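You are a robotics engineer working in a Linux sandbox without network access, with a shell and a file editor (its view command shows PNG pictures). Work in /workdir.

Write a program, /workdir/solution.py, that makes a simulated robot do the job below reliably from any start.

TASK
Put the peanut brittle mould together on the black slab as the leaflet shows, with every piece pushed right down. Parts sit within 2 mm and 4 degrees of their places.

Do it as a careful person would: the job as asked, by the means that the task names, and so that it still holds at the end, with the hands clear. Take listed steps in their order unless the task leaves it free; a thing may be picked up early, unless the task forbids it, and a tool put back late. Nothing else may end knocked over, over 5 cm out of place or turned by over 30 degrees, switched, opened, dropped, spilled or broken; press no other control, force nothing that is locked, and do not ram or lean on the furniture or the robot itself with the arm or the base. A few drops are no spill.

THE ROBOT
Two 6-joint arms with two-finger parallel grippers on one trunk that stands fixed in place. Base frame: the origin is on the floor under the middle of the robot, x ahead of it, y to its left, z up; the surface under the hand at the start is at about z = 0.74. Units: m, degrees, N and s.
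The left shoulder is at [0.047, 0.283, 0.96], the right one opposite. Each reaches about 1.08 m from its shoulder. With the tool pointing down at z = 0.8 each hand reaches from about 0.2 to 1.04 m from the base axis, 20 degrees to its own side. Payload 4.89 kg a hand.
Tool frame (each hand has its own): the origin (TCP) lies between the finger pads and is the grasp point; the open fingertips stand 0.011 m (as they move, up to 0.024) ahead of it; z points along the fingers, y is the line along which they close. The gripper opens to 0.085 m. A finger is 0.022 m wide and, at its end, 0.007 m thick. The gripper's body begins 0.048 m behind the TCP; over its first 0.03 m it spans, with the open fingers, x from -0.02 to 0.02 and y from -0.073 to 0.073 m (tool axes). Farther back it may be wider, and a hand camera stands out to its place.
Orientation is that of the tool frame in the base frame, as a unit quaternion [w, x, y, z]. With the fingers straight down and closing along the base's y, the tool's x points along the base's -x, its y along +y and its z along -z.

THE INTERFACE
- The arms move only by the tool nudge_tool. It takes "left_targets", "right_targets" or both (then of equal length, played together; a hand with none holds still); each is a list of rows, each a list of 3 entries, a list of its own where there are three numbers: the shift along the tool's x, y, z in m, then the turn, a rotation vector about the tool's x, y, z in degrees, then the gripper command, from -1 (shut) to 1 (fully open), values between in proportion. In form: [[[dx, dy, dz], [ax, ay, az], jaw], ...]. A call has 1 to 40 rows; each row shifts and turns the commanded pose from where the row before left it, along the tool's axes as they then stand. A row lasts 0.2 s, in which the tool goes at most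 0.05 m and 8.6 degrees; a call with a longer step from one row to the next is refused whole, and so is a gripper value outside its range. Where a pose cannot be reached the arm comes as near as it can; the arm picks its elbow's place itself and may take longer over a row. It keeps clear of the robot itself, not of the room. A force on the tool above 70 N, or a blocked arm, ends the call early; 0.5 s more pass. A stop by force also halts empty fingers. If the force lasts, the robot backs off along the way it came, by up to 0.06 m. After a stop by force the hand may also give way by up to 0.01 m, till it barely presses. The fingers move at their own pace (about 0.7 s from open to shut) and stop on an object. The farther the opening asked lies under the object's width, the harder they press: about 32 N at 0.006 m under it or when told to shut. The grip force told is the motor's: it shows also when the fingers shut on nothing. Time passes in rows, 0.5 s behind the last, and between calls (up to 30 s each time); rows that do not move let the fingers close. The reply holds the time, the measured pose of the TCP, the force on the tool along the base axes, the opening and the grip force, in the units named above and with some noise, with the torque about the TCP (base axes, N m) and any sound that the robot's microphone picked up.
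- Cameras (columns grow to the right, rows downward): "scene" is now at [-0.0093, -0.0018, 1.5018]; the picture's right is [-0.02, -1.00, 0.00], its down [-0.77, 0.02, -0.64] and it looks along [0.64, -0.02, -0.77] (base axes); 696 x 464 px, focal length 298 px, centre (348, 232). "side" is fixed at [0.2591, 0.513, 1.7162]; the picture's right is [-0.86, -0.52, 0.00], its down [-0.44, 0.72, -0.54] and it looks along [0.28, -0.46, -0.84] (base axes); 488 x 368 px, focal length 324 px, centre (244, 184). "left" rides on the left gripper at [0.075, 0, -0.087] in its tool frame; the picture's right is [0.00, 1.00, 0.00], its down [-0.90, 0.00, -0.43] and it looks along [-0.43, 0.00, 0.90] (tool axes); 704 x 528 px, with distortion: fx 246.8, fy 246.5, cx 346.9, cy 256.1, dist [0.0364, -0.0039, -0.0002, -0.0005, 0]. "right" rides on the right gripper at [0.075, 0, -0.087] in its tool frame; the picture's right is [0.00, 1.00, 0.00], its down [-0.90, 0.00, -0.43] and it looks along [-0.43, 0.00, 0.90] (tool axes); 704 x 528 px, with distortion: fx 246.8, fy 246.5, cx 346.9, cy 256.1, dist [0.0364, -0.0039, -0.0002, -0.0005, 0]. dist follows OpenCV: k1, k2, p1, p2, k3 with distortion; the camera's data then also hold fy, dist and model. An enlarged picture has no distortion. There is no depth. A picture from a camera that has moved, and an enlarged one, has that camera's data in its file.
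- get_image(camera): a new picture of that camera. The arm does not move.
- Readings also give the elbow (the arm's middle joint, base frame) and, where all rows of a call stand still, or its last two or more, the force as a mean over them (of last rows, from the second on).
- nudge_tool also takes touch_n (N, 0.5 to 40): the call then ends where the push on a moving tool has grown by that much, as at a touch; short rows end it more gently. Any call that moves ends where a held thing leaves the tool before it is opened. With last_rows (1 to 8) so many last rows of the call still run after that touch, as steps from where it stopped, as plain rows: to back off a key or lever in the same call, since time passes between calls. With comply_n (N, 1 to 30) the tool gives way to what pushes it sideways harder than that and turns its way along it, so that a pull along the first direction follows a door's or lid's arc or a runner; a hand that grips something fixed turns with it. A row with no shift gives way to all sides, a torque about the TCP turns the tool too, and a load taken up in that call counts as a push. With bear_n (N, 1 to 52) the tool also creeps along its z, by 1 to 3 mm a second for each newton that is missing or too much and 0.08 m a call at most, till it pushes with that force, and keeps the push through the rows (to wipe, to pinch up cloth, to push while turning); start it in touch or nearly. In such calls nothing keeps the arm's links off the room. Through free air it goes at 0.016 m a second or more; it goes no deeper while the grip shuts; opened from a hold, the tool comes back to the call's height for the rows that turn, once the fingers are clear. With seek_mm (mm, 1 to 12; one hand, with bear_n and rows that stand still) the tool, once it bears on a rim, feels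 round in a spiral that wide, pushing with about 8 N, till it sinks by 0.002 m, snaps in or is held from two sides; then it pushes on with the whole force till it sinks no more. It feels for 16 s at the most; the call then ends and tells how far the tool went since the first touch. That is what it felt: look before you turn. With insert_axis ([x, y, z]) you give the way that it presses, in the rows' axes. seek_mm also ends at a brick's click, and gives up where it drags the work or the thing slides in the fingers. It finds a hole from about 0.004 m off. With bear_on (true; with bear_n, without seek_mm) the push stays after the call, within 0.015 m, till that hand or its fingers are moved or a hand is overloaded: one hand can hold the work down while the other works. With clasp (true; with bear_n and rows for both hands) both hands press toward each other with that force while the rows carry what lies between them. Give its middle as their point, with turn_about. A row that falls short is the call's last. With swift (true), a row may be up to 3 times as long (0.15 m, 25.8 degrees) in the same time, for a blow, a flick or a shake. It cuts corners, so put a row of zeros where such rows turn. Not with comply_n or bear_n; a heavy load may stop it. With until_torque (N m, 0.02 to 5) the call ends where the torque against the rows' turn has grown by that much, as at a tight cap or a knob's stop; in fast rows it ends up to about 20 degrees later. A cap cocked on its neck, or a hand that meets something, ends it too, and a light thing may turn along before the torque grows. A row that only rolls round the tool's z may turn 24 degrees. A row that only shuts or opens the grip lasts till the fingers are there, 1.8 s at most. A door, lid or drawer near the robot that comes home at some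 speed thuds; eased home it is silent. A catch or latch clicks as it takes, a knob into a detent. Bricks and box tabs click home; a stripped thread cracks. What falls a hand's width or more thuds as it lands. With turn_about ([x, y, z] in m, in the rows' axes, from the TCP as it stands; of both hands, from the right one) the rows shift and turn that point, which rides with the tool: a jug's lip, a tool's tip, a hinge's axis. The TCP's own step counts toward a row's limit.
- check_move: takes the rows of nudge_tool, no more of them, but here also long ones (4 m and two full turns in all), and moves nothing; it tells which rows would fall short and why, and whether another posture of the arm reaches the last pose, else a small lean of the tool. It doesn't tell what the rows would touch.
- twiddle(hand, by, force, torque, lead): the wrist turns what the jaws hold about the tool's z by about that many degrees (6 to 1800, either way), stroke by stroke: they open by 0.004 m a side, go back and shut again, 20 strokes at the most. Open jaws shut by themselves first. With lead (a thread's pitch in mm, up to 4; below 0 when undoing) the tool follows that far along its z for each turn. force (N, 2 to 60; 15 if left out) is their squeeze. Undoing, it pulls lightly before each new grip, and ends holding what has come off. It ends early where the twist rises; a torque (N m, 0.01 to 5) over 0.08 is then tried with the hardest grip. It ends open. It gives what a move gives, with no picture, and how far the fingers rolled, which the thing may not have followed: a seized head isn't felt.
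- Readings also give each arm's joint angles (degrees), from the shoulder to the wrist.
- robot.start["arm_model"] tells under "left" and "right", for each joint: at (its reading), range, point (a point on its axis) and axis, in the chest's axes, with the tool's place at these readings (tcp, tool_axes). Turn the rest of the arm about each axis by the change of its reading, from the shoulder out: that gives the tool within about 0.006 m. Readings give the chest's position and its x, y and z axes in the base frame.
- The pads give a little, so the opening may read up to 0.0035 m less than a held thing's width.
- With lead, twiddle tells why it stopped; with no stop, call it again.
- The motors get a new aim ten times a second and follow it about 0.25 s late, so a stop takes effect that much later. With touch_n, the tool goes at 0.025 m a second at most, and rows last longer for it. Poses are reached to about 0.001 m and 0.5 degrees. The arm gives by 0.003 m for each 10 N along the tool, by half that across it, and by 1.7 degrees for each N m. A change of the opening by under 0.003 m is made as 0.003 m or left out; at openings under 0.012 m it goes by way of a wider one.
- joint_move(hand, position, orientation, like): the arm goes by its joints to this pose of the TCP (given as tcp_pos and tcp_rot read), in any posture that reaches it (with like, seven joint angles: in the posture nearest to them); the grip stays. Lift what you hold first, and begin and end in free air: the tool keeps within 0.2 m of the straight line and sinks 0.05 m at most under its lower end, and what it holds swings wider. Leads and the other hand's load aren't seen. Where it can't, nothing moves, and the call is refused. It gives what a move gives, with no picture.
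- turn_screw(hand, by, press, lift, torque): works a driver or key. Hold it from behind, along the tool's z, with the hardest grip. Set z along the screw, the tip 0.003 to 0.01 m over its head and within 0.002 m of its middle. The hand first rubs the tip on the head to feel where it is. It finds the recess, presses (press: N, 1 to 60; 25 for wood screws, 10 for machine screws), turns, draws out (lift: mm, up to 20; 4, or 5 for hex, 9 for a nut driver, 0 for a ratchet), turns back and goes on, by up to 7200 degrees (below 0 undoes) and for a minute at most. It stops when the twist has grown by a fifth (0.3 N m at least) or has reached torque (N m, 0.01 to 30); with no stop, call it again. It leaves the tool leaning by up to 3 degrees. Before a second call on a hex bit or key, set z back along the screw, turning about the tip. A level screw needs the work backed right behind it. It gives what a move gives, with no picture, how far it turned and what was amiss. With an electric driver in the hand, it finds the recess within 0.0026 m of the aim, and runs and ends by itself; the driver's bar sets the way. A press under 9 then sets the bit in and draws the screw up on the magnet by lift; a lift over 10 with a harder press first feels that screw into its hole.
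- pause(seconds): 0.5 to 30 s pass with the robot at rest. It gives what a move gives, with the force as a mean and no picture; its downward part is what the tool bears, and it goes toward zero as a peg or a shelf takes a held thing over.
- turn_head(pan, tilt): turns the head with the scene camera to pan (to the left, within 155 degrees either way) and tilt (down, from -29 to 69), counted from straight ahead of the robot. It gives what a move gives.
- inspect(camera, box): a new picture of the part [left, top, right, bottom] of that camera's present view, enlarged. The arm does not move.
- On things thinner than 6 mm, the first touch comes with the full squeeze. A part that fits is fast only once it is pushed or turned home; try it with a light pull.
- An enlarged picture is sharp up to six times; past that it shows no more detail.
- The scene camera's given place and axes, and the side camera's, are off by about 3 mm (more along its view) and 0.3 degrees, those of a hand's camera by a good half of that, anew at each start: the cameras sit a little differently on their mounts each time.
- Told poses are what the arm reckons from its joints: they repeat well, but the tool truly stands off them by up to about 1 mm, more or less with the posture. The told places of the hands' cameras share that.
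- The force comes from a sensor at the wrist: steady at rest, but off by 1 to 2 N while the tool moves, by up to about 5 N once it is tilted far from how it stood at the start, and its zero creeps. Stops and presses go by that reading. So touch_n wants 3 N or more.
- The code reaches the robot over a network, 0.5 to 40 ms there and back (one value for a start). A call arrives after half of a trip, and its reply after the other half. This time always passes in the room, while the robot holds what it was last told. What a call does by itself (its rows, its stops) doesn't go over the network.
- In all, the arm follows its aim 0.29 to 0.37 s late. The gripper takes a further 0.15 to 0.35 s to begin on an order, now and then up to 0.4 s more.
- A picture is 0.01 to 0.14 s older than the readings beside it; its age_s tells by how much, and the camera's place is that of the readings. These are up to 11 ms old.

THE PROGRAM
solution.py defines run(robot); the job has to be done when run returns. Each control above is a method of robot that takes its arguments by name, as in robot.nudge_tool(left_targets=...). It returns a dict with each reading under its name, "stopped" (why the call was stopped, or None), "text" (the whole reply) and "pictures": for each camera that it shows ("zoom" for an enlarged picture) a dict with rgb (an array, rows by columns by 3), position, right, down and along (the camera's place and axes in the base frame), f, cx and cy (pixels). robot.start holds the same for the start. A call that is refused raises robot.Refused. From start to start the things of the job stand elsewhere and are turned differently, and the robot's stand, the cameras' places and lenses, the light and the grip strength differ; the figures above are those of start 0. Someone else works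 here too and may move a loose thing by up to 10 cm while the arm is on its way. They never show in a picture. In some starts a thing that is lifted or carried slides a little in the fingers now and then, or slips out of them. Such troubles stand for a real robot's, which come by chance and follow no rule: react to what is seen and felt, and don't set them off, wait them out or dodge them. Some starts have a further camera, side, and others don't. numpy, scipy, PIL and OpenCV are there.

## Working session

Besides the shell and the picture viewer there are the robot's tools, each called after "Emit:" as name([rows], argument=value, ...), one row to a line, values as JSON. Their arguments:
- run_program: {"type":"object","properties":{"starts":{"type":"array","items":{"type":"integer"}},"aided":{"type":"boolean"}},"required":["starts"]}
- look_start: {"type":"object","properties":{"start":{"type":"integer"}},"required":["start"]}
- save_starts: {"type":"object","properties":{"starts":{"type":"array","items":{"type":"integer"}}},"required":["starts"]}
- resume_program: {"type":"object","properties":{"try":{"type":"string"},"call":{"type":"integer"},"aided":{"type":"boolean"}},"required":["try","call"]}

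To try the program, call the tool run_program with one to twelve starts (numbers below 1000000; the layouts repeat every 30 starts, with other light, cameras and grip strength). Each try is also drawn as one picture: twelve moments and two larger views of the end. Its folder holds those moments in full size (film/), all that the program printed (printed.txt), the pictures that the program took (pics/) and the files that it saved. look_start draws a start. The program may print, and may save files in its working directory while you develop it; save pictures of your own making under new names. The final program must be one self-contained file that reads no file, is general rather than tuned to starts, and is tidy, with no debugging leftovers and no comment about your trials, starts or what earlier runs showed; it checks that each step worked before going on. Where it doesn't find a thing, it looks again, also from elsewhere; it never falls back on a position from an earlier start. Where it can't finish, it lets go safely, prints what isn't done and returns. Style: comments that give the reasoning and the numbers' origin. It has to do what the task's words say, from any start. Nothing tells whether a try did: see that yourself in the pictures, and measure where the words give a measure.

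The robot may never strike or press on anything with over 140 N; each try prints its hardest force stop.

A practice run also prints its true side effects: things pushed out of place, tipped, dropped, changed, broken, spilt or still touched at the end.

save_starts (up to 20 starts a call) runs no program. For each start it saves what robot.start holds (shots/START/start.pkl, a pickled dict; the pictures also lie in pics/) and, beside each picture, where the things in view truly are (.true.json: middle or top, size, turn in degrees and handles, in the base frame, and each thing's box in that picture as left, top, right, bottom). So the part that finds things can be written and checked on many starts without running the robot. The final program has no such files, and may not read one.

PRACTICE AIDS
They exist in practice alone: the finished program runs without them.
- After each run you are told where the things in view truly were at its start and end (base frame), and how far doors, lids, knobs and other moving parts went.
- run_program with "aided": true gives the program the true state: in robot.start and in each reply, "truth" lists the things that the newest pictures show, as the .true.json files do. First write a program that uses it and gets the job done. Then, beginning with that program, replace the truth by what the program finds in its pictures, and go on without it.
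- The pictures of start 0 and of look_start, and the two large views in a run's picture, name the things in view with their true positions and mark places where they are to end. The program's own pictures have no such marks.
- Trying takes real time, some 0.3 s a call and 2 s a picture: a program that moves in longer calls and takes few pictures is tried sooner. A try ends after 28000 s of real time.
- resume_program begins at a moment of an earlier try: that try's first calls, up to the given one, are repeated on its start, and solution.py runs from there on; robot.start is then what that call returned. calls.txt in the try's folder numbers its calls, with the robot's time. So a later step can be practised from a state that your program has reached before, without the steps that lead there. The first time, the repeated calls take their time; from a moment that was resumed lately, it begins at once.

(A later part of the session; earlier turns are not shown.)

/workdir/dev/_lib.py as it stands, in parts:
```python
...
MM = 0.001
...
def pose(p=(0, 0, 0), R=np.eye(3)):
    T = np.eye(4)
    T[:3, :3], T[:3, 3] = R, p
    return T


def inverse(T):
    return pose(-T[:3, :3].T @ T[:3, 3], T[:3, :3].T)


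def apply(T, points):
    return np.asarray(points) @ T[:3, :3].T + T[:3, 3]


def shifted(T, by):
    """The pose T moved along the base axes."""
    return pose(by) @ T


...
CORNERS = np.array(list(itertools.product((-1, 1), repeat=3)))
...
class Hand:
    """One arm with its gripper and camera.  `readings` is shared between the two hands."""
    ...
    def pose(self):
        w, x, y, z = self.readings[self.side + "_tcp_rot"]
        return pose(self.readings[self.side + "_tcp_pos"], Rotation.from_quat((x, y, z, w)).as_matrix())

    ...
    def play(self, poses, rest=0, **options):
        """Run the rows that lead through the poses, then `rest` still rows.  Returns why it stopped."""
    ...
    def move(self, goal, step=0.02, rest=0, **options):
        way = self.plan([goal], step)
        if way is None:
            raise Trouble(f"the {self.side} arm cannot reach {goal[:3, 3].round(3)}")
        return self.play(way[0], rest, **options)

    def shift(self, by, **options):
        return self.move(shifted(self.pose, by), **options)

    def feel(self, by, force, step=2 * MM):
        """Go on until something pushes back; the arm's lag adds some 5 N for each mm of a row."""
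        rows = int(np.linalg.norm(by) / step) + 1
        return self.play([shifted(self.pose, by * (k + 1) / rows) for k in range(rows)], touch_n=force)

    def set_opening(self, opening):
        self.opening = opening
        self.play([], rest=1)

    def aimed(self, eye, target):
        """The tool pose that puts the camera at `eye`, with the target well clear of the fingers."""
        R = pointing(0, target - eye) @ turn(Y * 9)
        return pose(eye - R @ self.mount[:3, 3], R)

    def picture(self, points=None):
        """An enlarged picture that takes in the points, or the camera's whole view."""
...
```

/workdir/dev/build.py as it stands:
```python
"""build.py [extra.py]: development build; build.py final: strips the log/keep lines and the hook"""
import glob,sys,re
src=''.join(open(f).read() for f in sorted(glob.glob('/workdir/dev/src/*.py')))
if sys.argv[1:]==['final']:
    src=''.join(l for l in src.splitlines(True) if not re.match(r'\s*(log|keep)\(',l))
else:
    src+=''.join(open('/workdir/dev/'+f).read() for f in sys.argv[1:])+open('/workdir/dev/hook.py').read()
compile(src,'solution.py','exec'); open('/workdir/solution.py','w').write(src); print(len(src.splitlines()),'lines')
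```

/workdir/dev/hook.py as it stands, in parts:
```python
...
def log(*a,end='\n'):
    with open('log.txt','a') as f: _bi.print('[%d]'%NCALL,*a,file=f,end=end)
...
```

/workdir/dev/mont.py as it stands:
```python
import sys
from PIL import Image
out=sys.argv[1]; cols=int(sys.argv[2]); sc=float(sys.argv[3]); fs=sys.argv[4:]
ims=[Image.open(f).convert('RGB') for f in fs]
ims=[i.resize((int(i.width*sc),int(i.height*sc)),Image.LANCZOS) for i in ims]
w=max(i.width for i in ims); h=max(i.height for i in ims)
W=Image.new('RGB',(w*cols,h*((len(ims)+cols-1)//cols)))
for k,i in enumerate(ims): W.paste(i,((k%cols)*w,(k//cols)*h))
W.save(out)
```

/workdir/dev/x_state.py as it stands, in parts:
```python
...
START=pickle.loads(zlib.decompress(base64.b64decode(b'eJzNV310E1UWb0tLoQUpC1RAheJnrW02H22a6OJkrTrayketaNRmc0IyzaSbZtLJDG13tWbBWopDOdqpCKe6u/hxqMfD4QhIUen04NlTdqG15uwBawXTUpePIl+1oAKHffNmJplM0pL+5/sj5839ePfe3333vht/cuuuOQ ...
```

View /workdir/pics/m0.png

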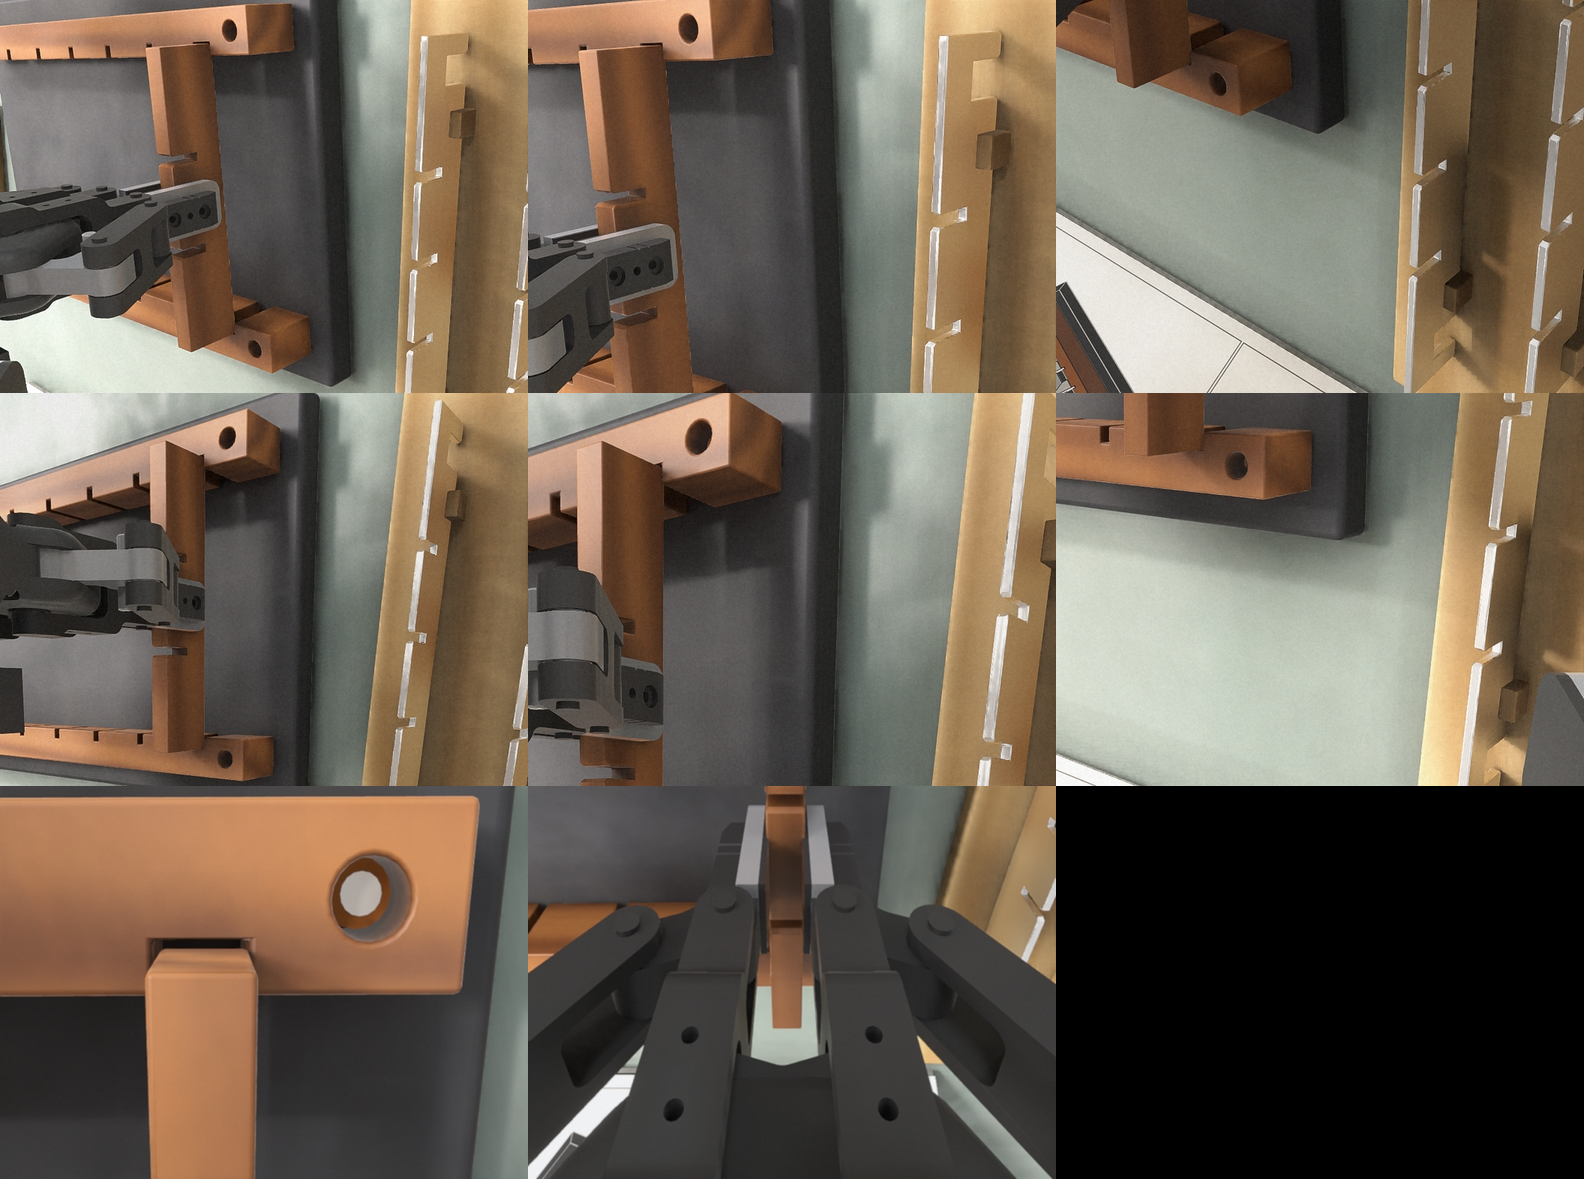

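```bash
cd /workdir/dev; cat > x_probe.py <<'E'

def run(robot):
    for k in ('left','right'): START['pictures'][k]['rgb']=np.zeros((528,704,3),np.uint8)
    h=Hand(robot,'right',START); h.opening=0; START.update(robot.start)
    P=h.pose; z0=0.817-0.0265
    def rest():
        h.play([],rest=3); R=h.pose[:3,:3]; return np.r_[R.T@h.readings['right_mean force'],R.T@h.readings['right_torque']]
    for dx,dy in ((1,0),(2,0),(3,0),(4,0),(0,0),(-1,0),(1,1),(1,-1),(1,2),(1,-2)):
        T=P@pose(np.array([dx,dy,0])*MM); h.move(shifted(T,Z*(z0+0.031-T[2,3])),step=4*MM); b=rest()
        s=h.feel(-Z*(h.pose[2,3]-z0-0.02),3,MM); e=((inverse(P)@h.pose)[:2,3]/MM).round(2); z=(h.pose[2,3]-z0)/MM
        if s: h.shift(-Z*MM)
        f=rest()-b
        log(dx,dy,e,'stop' if s else 'free',round(z,1),round((h.pose[2,3]-z0)/MM,1),f[:3].round(1),f[3:].round(2))
        h.shift(Z*(z0+0.031-h.pose[2,3]),step=3*MM)
    log(h.readings['text'])
E
python3 build.py x_state.py x_probe.py
```

```text
1667 lines
```

Emit:
resume_program(try="011_start0", call=78)

```text
start 0: the program ran to its end; ended at 235 s after 60 calls; force stops 0; side effects: mould end a is still touched; picture: runs/014_start0/film.png
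truly, at the start (base frame, m): stone slab middle [0.603, 0.045, 0.759], turned -88.0 degrees; grooved rail middle [0.663, 0.458, 0.76], turned -18.0 degrees; grooved rail middle [0.651, 0.349, 0.764], turned 179.0 degrees; long divider middle [0.649, 0.301, 0.764], turned -1.0 degrees; long divider middle [0.648, 0.257, 0.764], turned -1.0 degrees; end wall middle [0.637, -0.372, 0.764], turned -8.0 degrees; end wall middle [0.588, -0.479, 0.759], turned 44.0 degrees; short divider middle [0.664, -0.177, 0.764], turned -8.0 degrees; short divider middle [0.659, -0.216, 0.764], turned -8.0 degrees; short divider middle [0.653, -0.255, 0.764], turned -8.0 degrees; short divider middle [0.648, -0.293, 0.764], turned -8.0 degrees; short divider middle [0.642, -0.332, 0.764], turned -8.0 degrees; divider board middle [0.647, -0.296, 0.75], turned -98.0 degrees; rail board middle [0.65, 0.331, 0.75], turned -91.0 degrees; leaflet middle [0.918, 0.047, 0.873], turned -89.0 degrees
truly, at the end (base frame, m): stone slab middle [0.603, 0.045, 0.759], turned -88.0 degrees; grooved rail middle [0.53, 0.042, 0.772], turned 92.0 degrees; grooved rail middle [0.676, 0.047, 0.772], turned -88.0 degrees; long divider middle [0.649, 0.301, 0.764], turned -1.0 degrees; long divider middle [0.648, 0.257, 0.764], turned -1.0 degrees; end wall middle [0.6, 0.151, 0.802], turned 2.0 degrees; end wall middle [0.588, -0.479, 0.759], turned 44.0 degrees; short divider middle [0.664, -0.177, 0.764], turned -8.0 degrees; short divider middle [0.659, -0.215, 0.764], turned -8.0 degrees; short divider middle [0.653, -0.254, 0.764], turned -8.0 degrees; short divider middle [0.648, -0.293, 0.764], turned -8.0 degrees; short divider middle [0.642, -0.331, 0.764], turned -8.0 degrees; rail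 board middle [0.65, 0.331, 0.75], turned -91.0 degrees; leaflet middle [0.918, 0.047, 0.873], turned -89.0 degrees
```

```bash
cd /workdir; head -c 2500 runs/014_start0/log.txt
```

```text
[5] 1 0 [0.91 0.18] stop 25.5 25.3 [ 0.9 -0.7 -2.6] [ 0.01 -0.21  0.02]
[11] 2 0 [1.61 0.31] stop 25.1 24.9 [-0.8  0.2 -3.7] [-0.05  0.11 -0.03]
[17] 3 0 [2.91 0.16] stop 25.9 26.0 [-2.6 -0.6 -1.5] [ 0.02 -0.14 -0.01]
[23] 4 0 [ 3.03 -0.51] stop 30.2 30.3 [ 0.4  0.7 -2.1] [-0.03  0.18  0.05]
[29] 0 0 [1.3  0.49] stop 24.6 24.5 [-1.   2.5 -4.2] [-0.12  0.02  0.14]
[35] -1 0 [-0.29  0.14] stop 26.1 26.0 [ 0.9 -0.3 -3.4] [-0.09 -0.16 -0.02]
[41] 1 1 [0.5  0.46] stop 25.0 24.8 [ 1.9 -0.2 -3.9] [-0.02 -0.11 -0.15]
[47] 1 -1 [ 1.44 -0.7 ] stop 25.8 25.8 [-0.3  2.8 -2.6] [-0.07  0.02 -0.06]
[53] 1 2 [0.42 2.48] stop 28.7 28.5 [-0.1 -0.  -2.3] [-0.03 -0.04 -0.01]
[59] 1 -2 [ 0.67 -1.42] stop 26.3 26.4 [ 0.1  2.  -3.2] [-0.1  -0.04 -0.03]
[60] time_s: 235.4
left_tcp_pos: [0.4205, 0.4038, 1.0703]
left_tcp_rot: [-0.003, 0.0, 1.0, -0.001]
left_wrist_force: [-0.5, 0.3, -0.8]
left_torque: [-0.04, -0.07, 0.0]
left_finger_gap: 0.0847
left_grasp_force: 0.2
left_joint angles: [-19.2, -21.1, 0.0, 117.5, 96.1, 90.0, -19.2]
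left_elbow: [-0.0818, 0.363, 1.356]
right_tcp_pos: [0.5997, 0.1509, 0.8206]
right_tcp_rot: [0.004, -0.018, 1.0, 0.003]
right_wrist_force: [-0.3, -0.2, -0.6]
right_torque: [0.06, -0.05, -0.02]
right_finger_gap: 0.0101
right_grasp_force: 32.0
right_joint angles: [36.8, 49.2, 0.0, 67.5, 117.2, 90.0, 34.8]
right_elbow: [0.3129, -0.222, 1.238]
right joints allow a turn about the tool's z of: [140.0, -210.0]
chest position: [-0.0, 0.0, 0.96]
chest axes: [[1.0, 0.0, 0.0], [0.0, 1.0, 0.0], [0.0, 0.0, 1.0]]
head pan, tilt: [-1.4, 50.2]
[60] real 128 cpu 0 sim 235.4
```

```bash
cd /workdir/dev; cat > x_probe.py <<'E'

def run(robot):
    for k in ('left','right'): START['pictures'][k]['rgb']=np.zeros((528,704,3),np.uint8)
    h=Hand(robot,'right',START); h.opening=0; START.update(robot.start)
    P=h.pose; z0=0.817-0.0265
    def rest(poses=[]):
        h.play(poses,rest=4); R=h.pose[:3,:3]; return np.r_[R.T@h.readings['right_mean force'],R.T@h.readings['right_torque']]
    T=P@pose(np.array([1,0,0])*MM); h.move(shifted(T,Z*(z0+0.030-T[2,3])),step=4*MM); b=rest()
    for k in range(22):
        f=rest([shifted(h.pose,-2*MM*Z)])-b
        log(((inverse(P)@h.pose)[:2,3]/MM).round(2),round((h.pose[2,3]-z0)/MM,1),f[:3].round(1),f[3:].round(2),h.gap,h.readings['stopped'])
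        if k in (3,8): h.picture(apply(h.pose,np.array([0.068,0,0.03])+CORNERS*0.014))
        if f[2]<-40: break
    h.picture(apply(h.pose,np.array([0.068,0,0.03])+CORNERS*0.014))
    h.set_opening(0.024); h.shift(0.05*Z)
    c=h.pose[:3,3]*(1,1,0)+0.786*Z
    h.move(h.aimed(c+(0,-0.15,0.15),c),step=0.04,rest=2); h.picture(c+CORNERS*(0.085,0.01,0.03))
E
python3 build.py x_state.py x_probe.py
```

```text
1669 lines
```

Emit:
resume_program(try="011_start0", call=78)

```text
start 0: the program ran to its end; ended at 207 s after 31 calls; force stops 0; side effects: none; picture: runs/015_start0/film.png
truly, at the start (base frame, m): stone slab middle [0.603, 0.045, 0.759], turned -88.0 degrees; grooved rail middle [0.663, 0.458, 0.76], turned -18.0 degrees; grooved rail middle [0.651, 0.349, 0.764], turned 179.0 degrees; long divider middle [0.649, 0.301, 0.764], turned -1.0 degrees; long divider middle [0.648, 0.257, 0.764], turned -1.0 degrees; end wall middle [0.637, -0.372, 0.764], turned -8.0 degrees; end wall middle [0.588, -0.479, 0.759], turned 44.0 degrees; short divider middle [0.664, -0.177, 0.764], turned -8.0 degrees; short divider middle [0.659, -0.216, 0.764], turned -8.0 degrees; short divider middle [0.653, -0.255, 0.764], turned -8.0 degrees; short divider middle [0.648, -0.293, 0.764], turned -8.0 degrees; short divider middle [0.642, -0.332, 0.764], turned -8.0 degrees; divider board middle [0.647, -0.296, 0.75], turned -98.0 degrees; rail board middle [0.65, 0.331, 0.75], turned -91.0 degrees; leaflet middle [0.918, 0.047, 0.873], turned -89.0 degrees
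truly, at the end (base frame, m): stone slab middle [0.604, 0.045, 0.759], turned -88.0 degrees; grooved rail middle [0.531, 0.042, 0.773], turned 92.0 degrees; grooved rail middle [0.677, 0.048, 0.772], turned -88.0 degrees; long divider middle [0.649, 0.301, 0.764], turned -1.0 degrees; long divider middle [0.648, 0.257, 0.764], turned -1.0 degrees; end wall middle [0.6, 0.153, 0.773], turned 2.0 degrees; short divider middle [0.664, -0.177, 0.764], turned -8.0 degrees; short divider middle [0.659, -0.215, 0.764], turned -8.0 degrees; short divider middle [0.653, -0.254, 0.764], turned -8.0 degrees; short divider middle [0.648, -0.293, 0.764], turned -8.0 degrees; short divider middle [0.642, -0.331, 0.764], turned -8.0 degrees; leaflet middle [0.918, 0.047, 0.873], turned -89.0 degrees; rail board middle [0.65, 0.331, 0.75], turned -91.0 degrees; divider board middle [0.647, -0.295, 0.75], turned -98.0 degrees
```

```bash
cd /workdir; cat runs/015_start0/log.txt; cd dev; python3 mont.py ../pics/m0.png 2 1 ../runs/015_start0/pics/*zoom.png
```

```text
[3] [0.91 0.19] 27.7 [-0.1 -0.  -0.2] [0.04 0.09 0.  ] 0.0101 None
[4] [1.01 0.09] 25.7 [ 0.4 -0.3  0.1] [0.01 0.01 0.01] 0.0101 None
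[5] [1.11 0.19] 25.2 [ 1.5 -0.5 -3.2] [ 0.04 -0.15  0.01] 0.0101 None
[6] [0.51 0.26] 24.4 [-0.4 -0.6 -4.5] [ 0.1   0.25 -0.05] 0.0101 None
[8] [1.02 0.17] 22.6 [ 3.2 -1.7 -5.4] [ 0.02 -0.09 -0.01] 0.0101 None
[9] [0.63 0.04] 20.4 [-0.  -1.  -5.6] [ 0.03  0.26 -0.02] 0.0101 None
[10] [0.92 0.24] 18.5 [ 2.7 -1.4 -5.9] [ 0.04 -0.16 -0.  ] 0.0101 None
[11] [ 1.54 -0.05] 16.6 [ 4.4 -1.5 -6.5] [ 0.08 -0.15 -0.  ] 0.0101 None
[12] [1.83 0.16] 15.7 [ 5.3 -1.9 -8.3] [ 0.06 -0.13 -0.01] 0.0101 None
[14] [ 0.65 -0.11] 12.6 [ 0.9 -1.1 -4.7] [0.08 0.22 0.  ] 0.0101 None
[15] [ 0.56 -0.32] 10.8 [ 1.3 -1.5 -6.3] [0.03 0.22 0.01] 0.0101 None
[16] [ 0.35 -0.14] 9.5 [ 1.  -1.5 -7.4] [0.09 0.22 0.02] 0.0101 None
[17] [ 0.56 -0.24] 8.0 [ 1.2 -1.8 -8.2] [ 0.04  0.16 -0.04] 0.0101 None
[18] [ 0.46 -0.25] 5.9 [ 1.1 -1.3 -7.7] [ 0.01  0.14 -0.01] 0.0101 None
[19] [ 0.47 -0.27] 3.6 [ 1.6 -1.7 -8.3] [ 0.06  0.11 -0.01] 0.0101 None
[20] [ 0.37 -0.18] 1.5 [ 2.3 -1.9 -8.2] [ 0.06 -0.02 -0.03] 0.0101 None
[21] [ 0.37 -0.1 ] -0.4 [ 2.3 -1.8 -7.5] [ 0.03 -0.11 -0.  ] 0.0101 None
[22] [0.37 0.  ] -0.9 [  3.6  -2.4 -11.4] [ 0.05 -0.16 -0.02] 0.0101 None
[23] [ 0.27 -0.2 ] -0.9 [  4.1  -2.9 -13.6] [ 0.14 -0.14 -0.01] 0.0101 None
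[24] [ 0.27 -0.2 ] -1.0 [  5.1  -3.8 -18. ] [ 0.1  -0.08 -0.  ] 0.0101 None
[25] [ 0.17 -0.11] -1.0 [  5.8  -4.6 -21.9] [ 0.15  0.04 -0.01] 0.0101 None
[26] [-0.13 -0.13] -2.9 [  4.5  -4.5 -22.6] [ 0.16  0.07 -0.01] 0.0101 None
[31] real 74 cpu 0 sim 206.6
```

View /workdir/pics/m0.png

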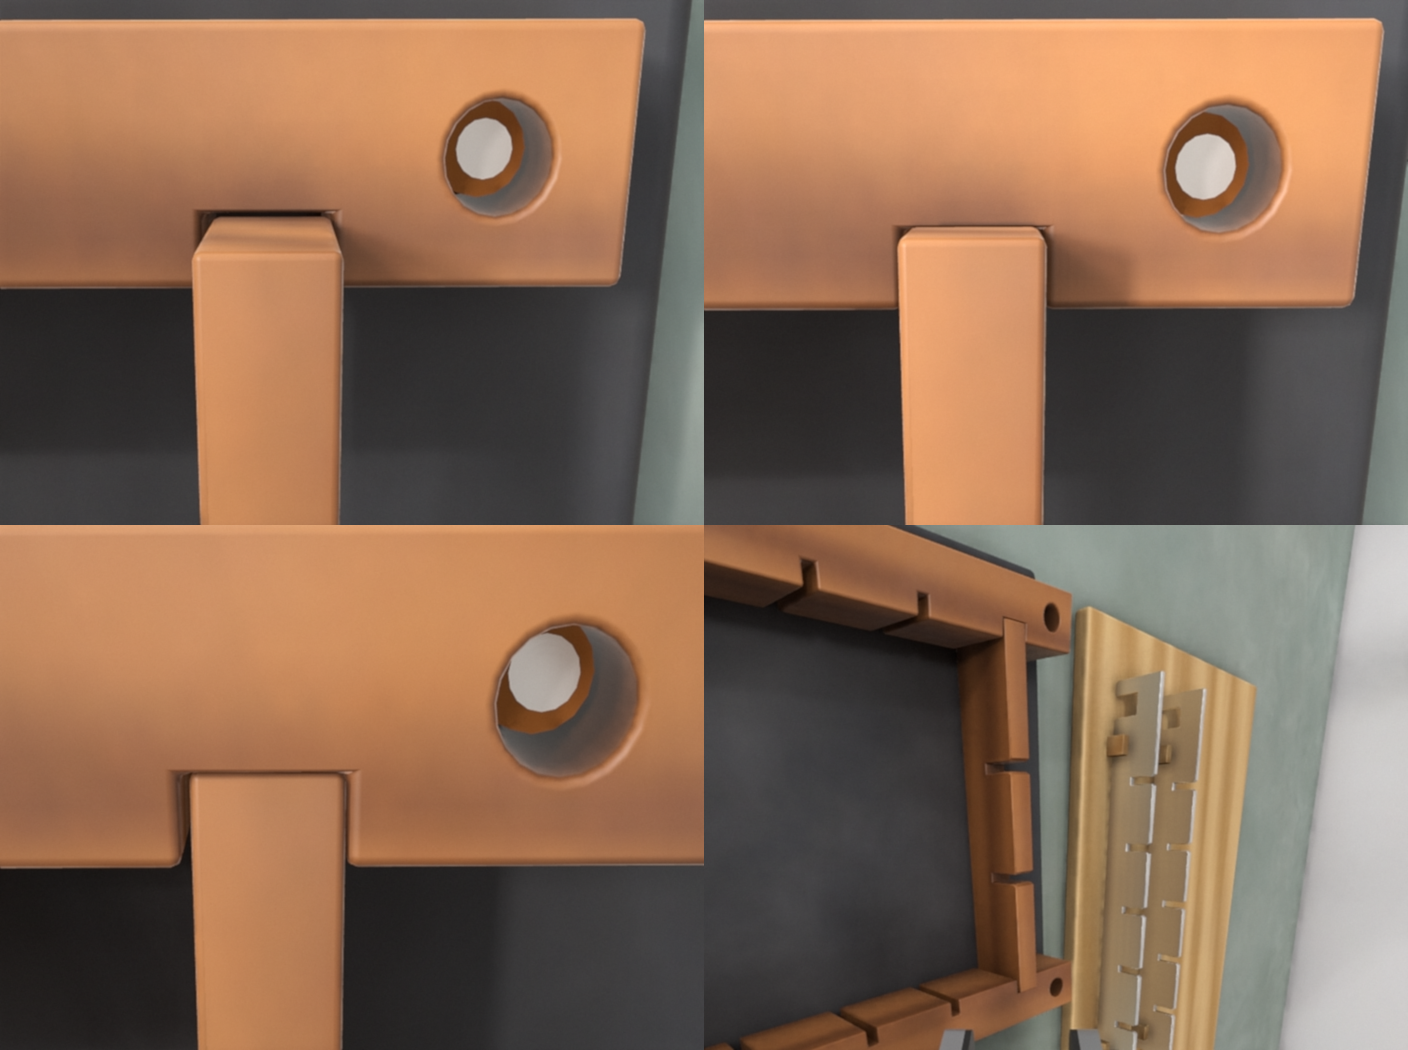

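```bash
cd /workdir; wc -l dev/src/*.py; cat dev/src/a_base.py dev/src/b_shapes.py
```

```text
   92 dev/src/a_base.py
  188 dev/src/b_shapes.py
  255 dev/src/c_vision.py
  189 dev/src/d_find.py
  184 dev/src/e_arm.py
   76 dev/src/e_grasp.py
  227 dev/src/f_job.py
  375 dev/src/g_job.py
 1586 total
"""Put the peanut brittle mould together on the slab, in the leaflet's order.

Every piece is found by fitting its edge model to hand camera pictures, picked up, stood upright
by a handover where it lies on its side, lined up over its seat while both hand cameras watch,
pushed down, and measured again.  Lengths are in metres, angles in degrees, poses 4x4 matrices.
"""
import itertools

import cv2
import numpy as np
from scipy.spatial.transform import Rotation

MM = 0.001
X, Y, Z = np.eye(3)


class Trouble(Exception):
    """A step did not work out; `where` is the place that needs a new look before the next try."""

    def __init__(self, what, where=None):
        super().__init__(what)
        self.where = where


# ------------------------------------------------------------------------------------- geometry

def unit(v):
    return v / np.linalg.norm(v, axis=-1, keepdims=True)


def turn(vector):
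    """Rotation matrix of a rotation vector in degrees."""
    return cv2.Rodrigues(np.radians(np.asarray(vector, float)))[0]


def turn_of(R):
    """Rotation vector in degrees of a rotation matrix."""
    return Rotation.from_matrix(R).as_rotvec(degrees=True)


def pose(p=(0, 0, 0), R=np.eye(3)):
    T = np.eye(4)
    T[:3, :3], T[:3, 3] = R, p
    return T


def inverse(T):
    return pose(-T[:3, :3].T @ T[:3, 3], T[:3, :3].T)


def apply(T, points):
    return np.asarray(points) @ T[:3, :3].T + T[:3, 3]


def shifted(T, by):
    """The pose T moved along the base axes."""
    return pose(by) @ T


def gap_between(A, B):
    """Distance and angle between two poses."""
    return np.linalg.norm(A[:3, 3] - B[:3, 3]), np.linalg.norm(turn_of(A[:3, :3].T @ B[:3, :3]))


def swing(a, b):
    """The smallest rotation that takes the unit vector a to b."""
    axis = np.cross(a, b)
    sine = np.linalg.norm(axis)
    return turn(axis / max(sine, 1e-12) * np.degrees(np.arctan2(sine, a @ b)))


def heading(v):
    return np.degrees(np.arctan2(v[1], v[0]))


def wrap(angle, period=360):
    return (angle + period / 2) % period - period / 2


DOWN = np.diag([-1.0, 1.0, -1.0])  # fingers down, the hand's camera on the robot's side


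def pointing(yaw=0.0, along=-Z):
    """Tool orientation: DOWN turned about the vertical, then swung to point along a direction."""
    return swing(-Z, unit(np.asarray(along, float))) @ turn(Z * yaw) @ DOWN


def yaw_of(R):
    """The yaw that `pointing` needs to give R."""
    return heading(swing(-Z, R[:, 2]).T @ -R[:, 0])


# --------------------------------------------------------------------------------------- shapes
# Sizes were measured in enlarged pictures of the parts.  In a piece's own frame x runs along it,
# y through its thickness and z up, as it stands in the mould.

TABLE_Z = 0.740
HEIGHT = 28 * MM                  # of every piece
PIN_X, PIN_Y, PIN_HEIGHT = 127 * MM, 73 * MM, 20 * MM
WALL_X, LONG_Y = 108.5 * MM, 21 * MM
SHORT_XS = 35 * MM * np.arange(-2, 3)
NARROW, WIDE = 4.2 * MM, 11.2 * MM  # slots: 0.6 mm of play to each side of a 3 or 10 mm piece


def box(centre, half, R=np.eye(3)):
    return pose(centre, R), np.array(half, float)


TABLE = box((0.6, 0, TABLE_Z - 0.1), (2, 2, 0.1))


class Shape:
    """A solid as boxes (for hiding and for collisions) and as points on its edges (for fitting).

    Each edge point has the edge's direction and the normals of the two faces that meet there.
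    """

    def __init__(self, name, half, wooden=False, rounding=0.0):
        self.name, self.half, self.wooden, self.rounding = name, np.array(half) * MM, wooden, rounding
        self.boxes = []
        self.edges = np.zeros((0, 4, 3))

    def add_edge(self, a, b, normal_a, normal_b):
        length = np.linalg.norm(b - a)
        # Short edges alone fix a piece lengthwise, so they get more points; corners are blurred.
        count = int(np.ceil(length / ((4 if length > 20 * MM else 1.5) * MM)))
        rim = min(0.3, (0.8 * MM + 1.5 * self.rounding) / length)
        rows = [[a + t * (b - a), unit(b - a), normal_a, normal_b] for t in np.linspace(rim, 1 - rim, count)]
        self.edges = np.concatenate([self.edges, rows])

    def add_circle(self, centre, radius, face, wall_sign):
        for angle in range(0, 360, 20):
            out = turn(Z * angle)[:, 0]
            row = [centre + radius * out, np.cross(Z, out), face, wall_sign * out]
            self.edges = np.concatenate([self.edges, [row]])

    def extrude(self, across, depth=0.0, upper=(), lower=()):
        """Build the solid from its outline in x and `across`, with (x, width) notches in two sides."""
        v, w = np.eye(3)[across], np.eye(3)[3 - across]
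        hx, hv, hw = self.half[0], self.half[across], self.half[3 - across]
        outline = []
        for side, notches in ((-1, lower), (1, upper)):  # anticlockwise
            outline.append((side * hx, side * hv))
            for x, width in sorted(notches, reverse=side > 0):
                first, last, floor = x + side * width / 2, x - side * width / 2, side * (hv - depth)
                outline += [(first, side * hv), (first, floor), (last, floor), (last, side * hv)]
            outline.append((-side * hx, side * hv))
        corners = np.array([x * X + y * v for x, y in outline])
        runs = unit(np.roll(corners, -1, axis=0) - corners)
        normals = np.outer(runs @ v, X) - np.outer(runs @ X, v)
        for i, a in enumerate(corners):
            b = corners[(i + 1) % len(corners)]
            for side in (-1, 1):
                self.add_edge(a + side * hw * w, b + side * hw * w, normals[i], side * w)
            if runs[i - 1] @ normals[i] > 0:  # inner corners hardly show
                self.add_edge(a - hw * w, a + hw * w, normals[i - 1], normals[i])
        cuts = np.unique(corners[:, 0])
        for first, last in zip(cuts, cuts[1:]):
            mid = (first + last) / 2
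            top, foot = (hv - depth * any(abs(mid - x) < width / 2 for x, width in notches)
                         for notches in (upper, lower))
            self.boxes.append(box(mid * X + (top - foot) / 2 * v,
                                  (last - first) / 2 * X + (top + foot) / 2 * v + hw * w))
        return self

    def add_racks(self, xs, y, thickness):
        """The four small blocks that hold a piece upright on a board, at each of the xs (all in mm)."""
        for x, a, b in itertools.product(xs, (-1, 1), (-1, 1)):
            self.boxes.append(box(np.array([x + a * (thickness / 2 + 3), b * y, 10.5]) * MM, np.array([2.5, 5, 5.5]) * MM))


def make_shapes():
    for_short = [(x, NARROW) for x in SHORT_XS]
    for_long = [(y, NARROW) for y in (-LONG_Y, LONG_Y)]
    for_walls = [(x, WIDE) for x in (-WALL_X, WALL_X)]
    rail = Shape("rail", (138, 10, 14), wooden=True).extrude(1, 6 * MM, upper=for_short + for_walls)
    wall = Shape("end wall", (68.4, 5, 14), wooden=True).extrude(2, HEIGHT / 2, upper=for_long)
    long = Shape("long divider", (121, 1.5, 14)).extrude(2, HEIGHT / 2, upper=for_short, lower=for_walls)
    short = Shape("short divider", (68.4, 1.5, 14)).extrude(2, HEIGHT / 2, lower=for_long)
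    slab = Shape("slab", (150, 100, 9), rounding=1.5 * MM).extrude(1)
    for a, b in itertools.product((-1, 1), repeat=2):
        rail.add_circle(a * PIN_X * X + b * HEIGHT / 2 * Z, 4.6 * MM, b * Z, -1)
        foot = np.array([a * PIN_X, b * PIN_Y, slab.half[2]])
        slab.boxes.append(box(foot + PIN_HEIGHT / 2 * Z, (3.5 * MM, 3.5 * MM, PIN_HEIGHT / 2)))
    rail_board = Shape("rail board", (100, 150, 5), rounding=1.5 * MM).extrude(1)
    divider_board = Shape("divider board", (140, 85, 5), rounding=1.5 * MM).extrude(1)
    rail_board.add_racks((30, 74), 88, 3)
    divider_board.add_racks(range(-120, 37, 39), 52, 3)
    divider_board.add_racks((77, 119), 52, 10)
    return rail, wall, long, short, slab, rail_board, divider_board


RAIL, WALL, LONG, SHORT, SLAB, RAIL_BOARD, DIVIDER_BOARD = make_shapes()
CORNERS = np.array(list(itertools.product((-1, 1), repeat=3)))


class Body:
    """A shape at a pose in the base frame."""

    def __init__(self, shape, T):
        self.shape, self.T, self.merit = shape, T, 0

    @property
    def centre(self):
        return self.T[:3, 3]

    @property
    def corners(self):
        return apply(self.T, CORNERS * self.shape.half)

    def boxes(self):
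        return placed(self.T, self.shape.boxes)


def envelope(body, margin):
    """A plain block round a body, to keep a fit away from that body's edges."""
    shape = Shape("envelope", (body.shape.half + margin) / MM)
    shape.boxes = [box((0, 0, 0), shape.half)]
    return Body(shape, body.T)


def fingertip(gap):
    """How far the fingertips stand ahead of the TCP: they swing on links 57.5 mm long."""
    return np.sqrt(0.0575 ** 2 - (gap / 2 - 0.0057) ** 2) - 0.033


def gripper_boxes(gap):
    """The gripper in its tool frame: the two pads first, then the links and the body."""
    tip, y = fingertip(gap), gap / 2

    def link(side, a, b, half_width, half_thickness):
        a, b = np.array([0, side * a[0], a[1]]), np.array([0, side * b[0], b[1]])
        run = unit(b - a)
        return box((a + b) / 2, (half_width, half_thickness, np.linalg.norm(b - a) / 2 + half_thickness / 2),
                   np.column_stack([X, np.cross(run, X), run]))

    knuckle = (y + 0.0255, tip - 0.051)
    elbow = (0.0555 + 0.08 * gap, -0.0635 - 0.28 * gap)
    boxes = [box((0, side * (y + 0.0035), tip - 0.019), (0.011, 0.0035, 0.019)) for side in (-1, 1)]
    for side in (-1, 1):
        boxes += [link(side, (y + 0.007, tip - 0.022), (y + 0.009, tip - 0.045), 0.009, 0.006),
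                  link(side, (y + 0.009, tip - 0.042), knuckle, 0.0135, 0.007),
                  link(side, knuckle, elbow, 0.0135, 0.007),
                  link(side, (y + 0.0075, tip - 0.0445), (0.0132, -0.0775), 0.0195, 0.006),
                  link(side, elbow, (0.03, -0.0835), 0.0135, 0.007)]
    return boxes + [box((0, 0, -0.08), (0.03, 0.04, 0.017)), box((0, 0, -0.16), (0.038, 0.04, 0.07))]


def make_pads():
    """The sharp edges of the fully open pads that the hand's camera sees, in the tool frame."""
    pads = Shape("pads", (11, 50, 26))
    for side in (-1, 1):
        for ends in (((-11, 42.8, -24), (-11, 42.8, 5)), ((11, 43.9, -24), (11, 43.9, 4)),
                     ((11, 49.35, -24), (11, 49.35, -3)), ((-5, 42.8, 11.3), (5, 42.8, 11.3)),
                     ((-10, 42.8, -26), (10, 42.8, -26))):
            pads.add_edge(*(np.array(ends) * (MM, side * MM, MM)), -side * Y, -side * Y)
    return pads


PADS = make_pads()


def placed(T, boxes):
    return [(T @ frame, half) for frame, half in boxes]


def clearance(these, those, enough=0.03):
    """The least gap between two sets of boxes, by separating axes; `enough` where it is wider."""
    (A, a), (B, b) = ([np.array(column) for column in zip(*boxes)] for boxes in (these, those))
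    between = B[None, :, :3, 3] - A[:, None, :3, 3]
    outside = (np.abs(np.einsum("ijk,jkl->ijl", between, B[:, :3, :3])) - b).max(-1)
    i, j = np.nonzero(outside - np.linalg.norm(a, axis=1)[:, None] < enough)
    if not len(i):
        return enough
    U, V = A[i, :3, :3].transpose(0, 2, 1), B[j, :3, :3].transpose(0, 2, 1)
    axes = np.concatenate([U, V, unit(np.cross(U[:, :, None], V[:, None]).reshape(-1, 9, 3) + 1e-9)], axis=1)
    span = sum((np.abs(axes @ W.transpose(0, 2, 1)) * half[:, None]).sum(-1) for W, half in ((U, a[i]), (V, b[j])))
    return min(enough, (np.abs((axes * between[i, j, None]).sum(-1)) - span).max(1).min())
```

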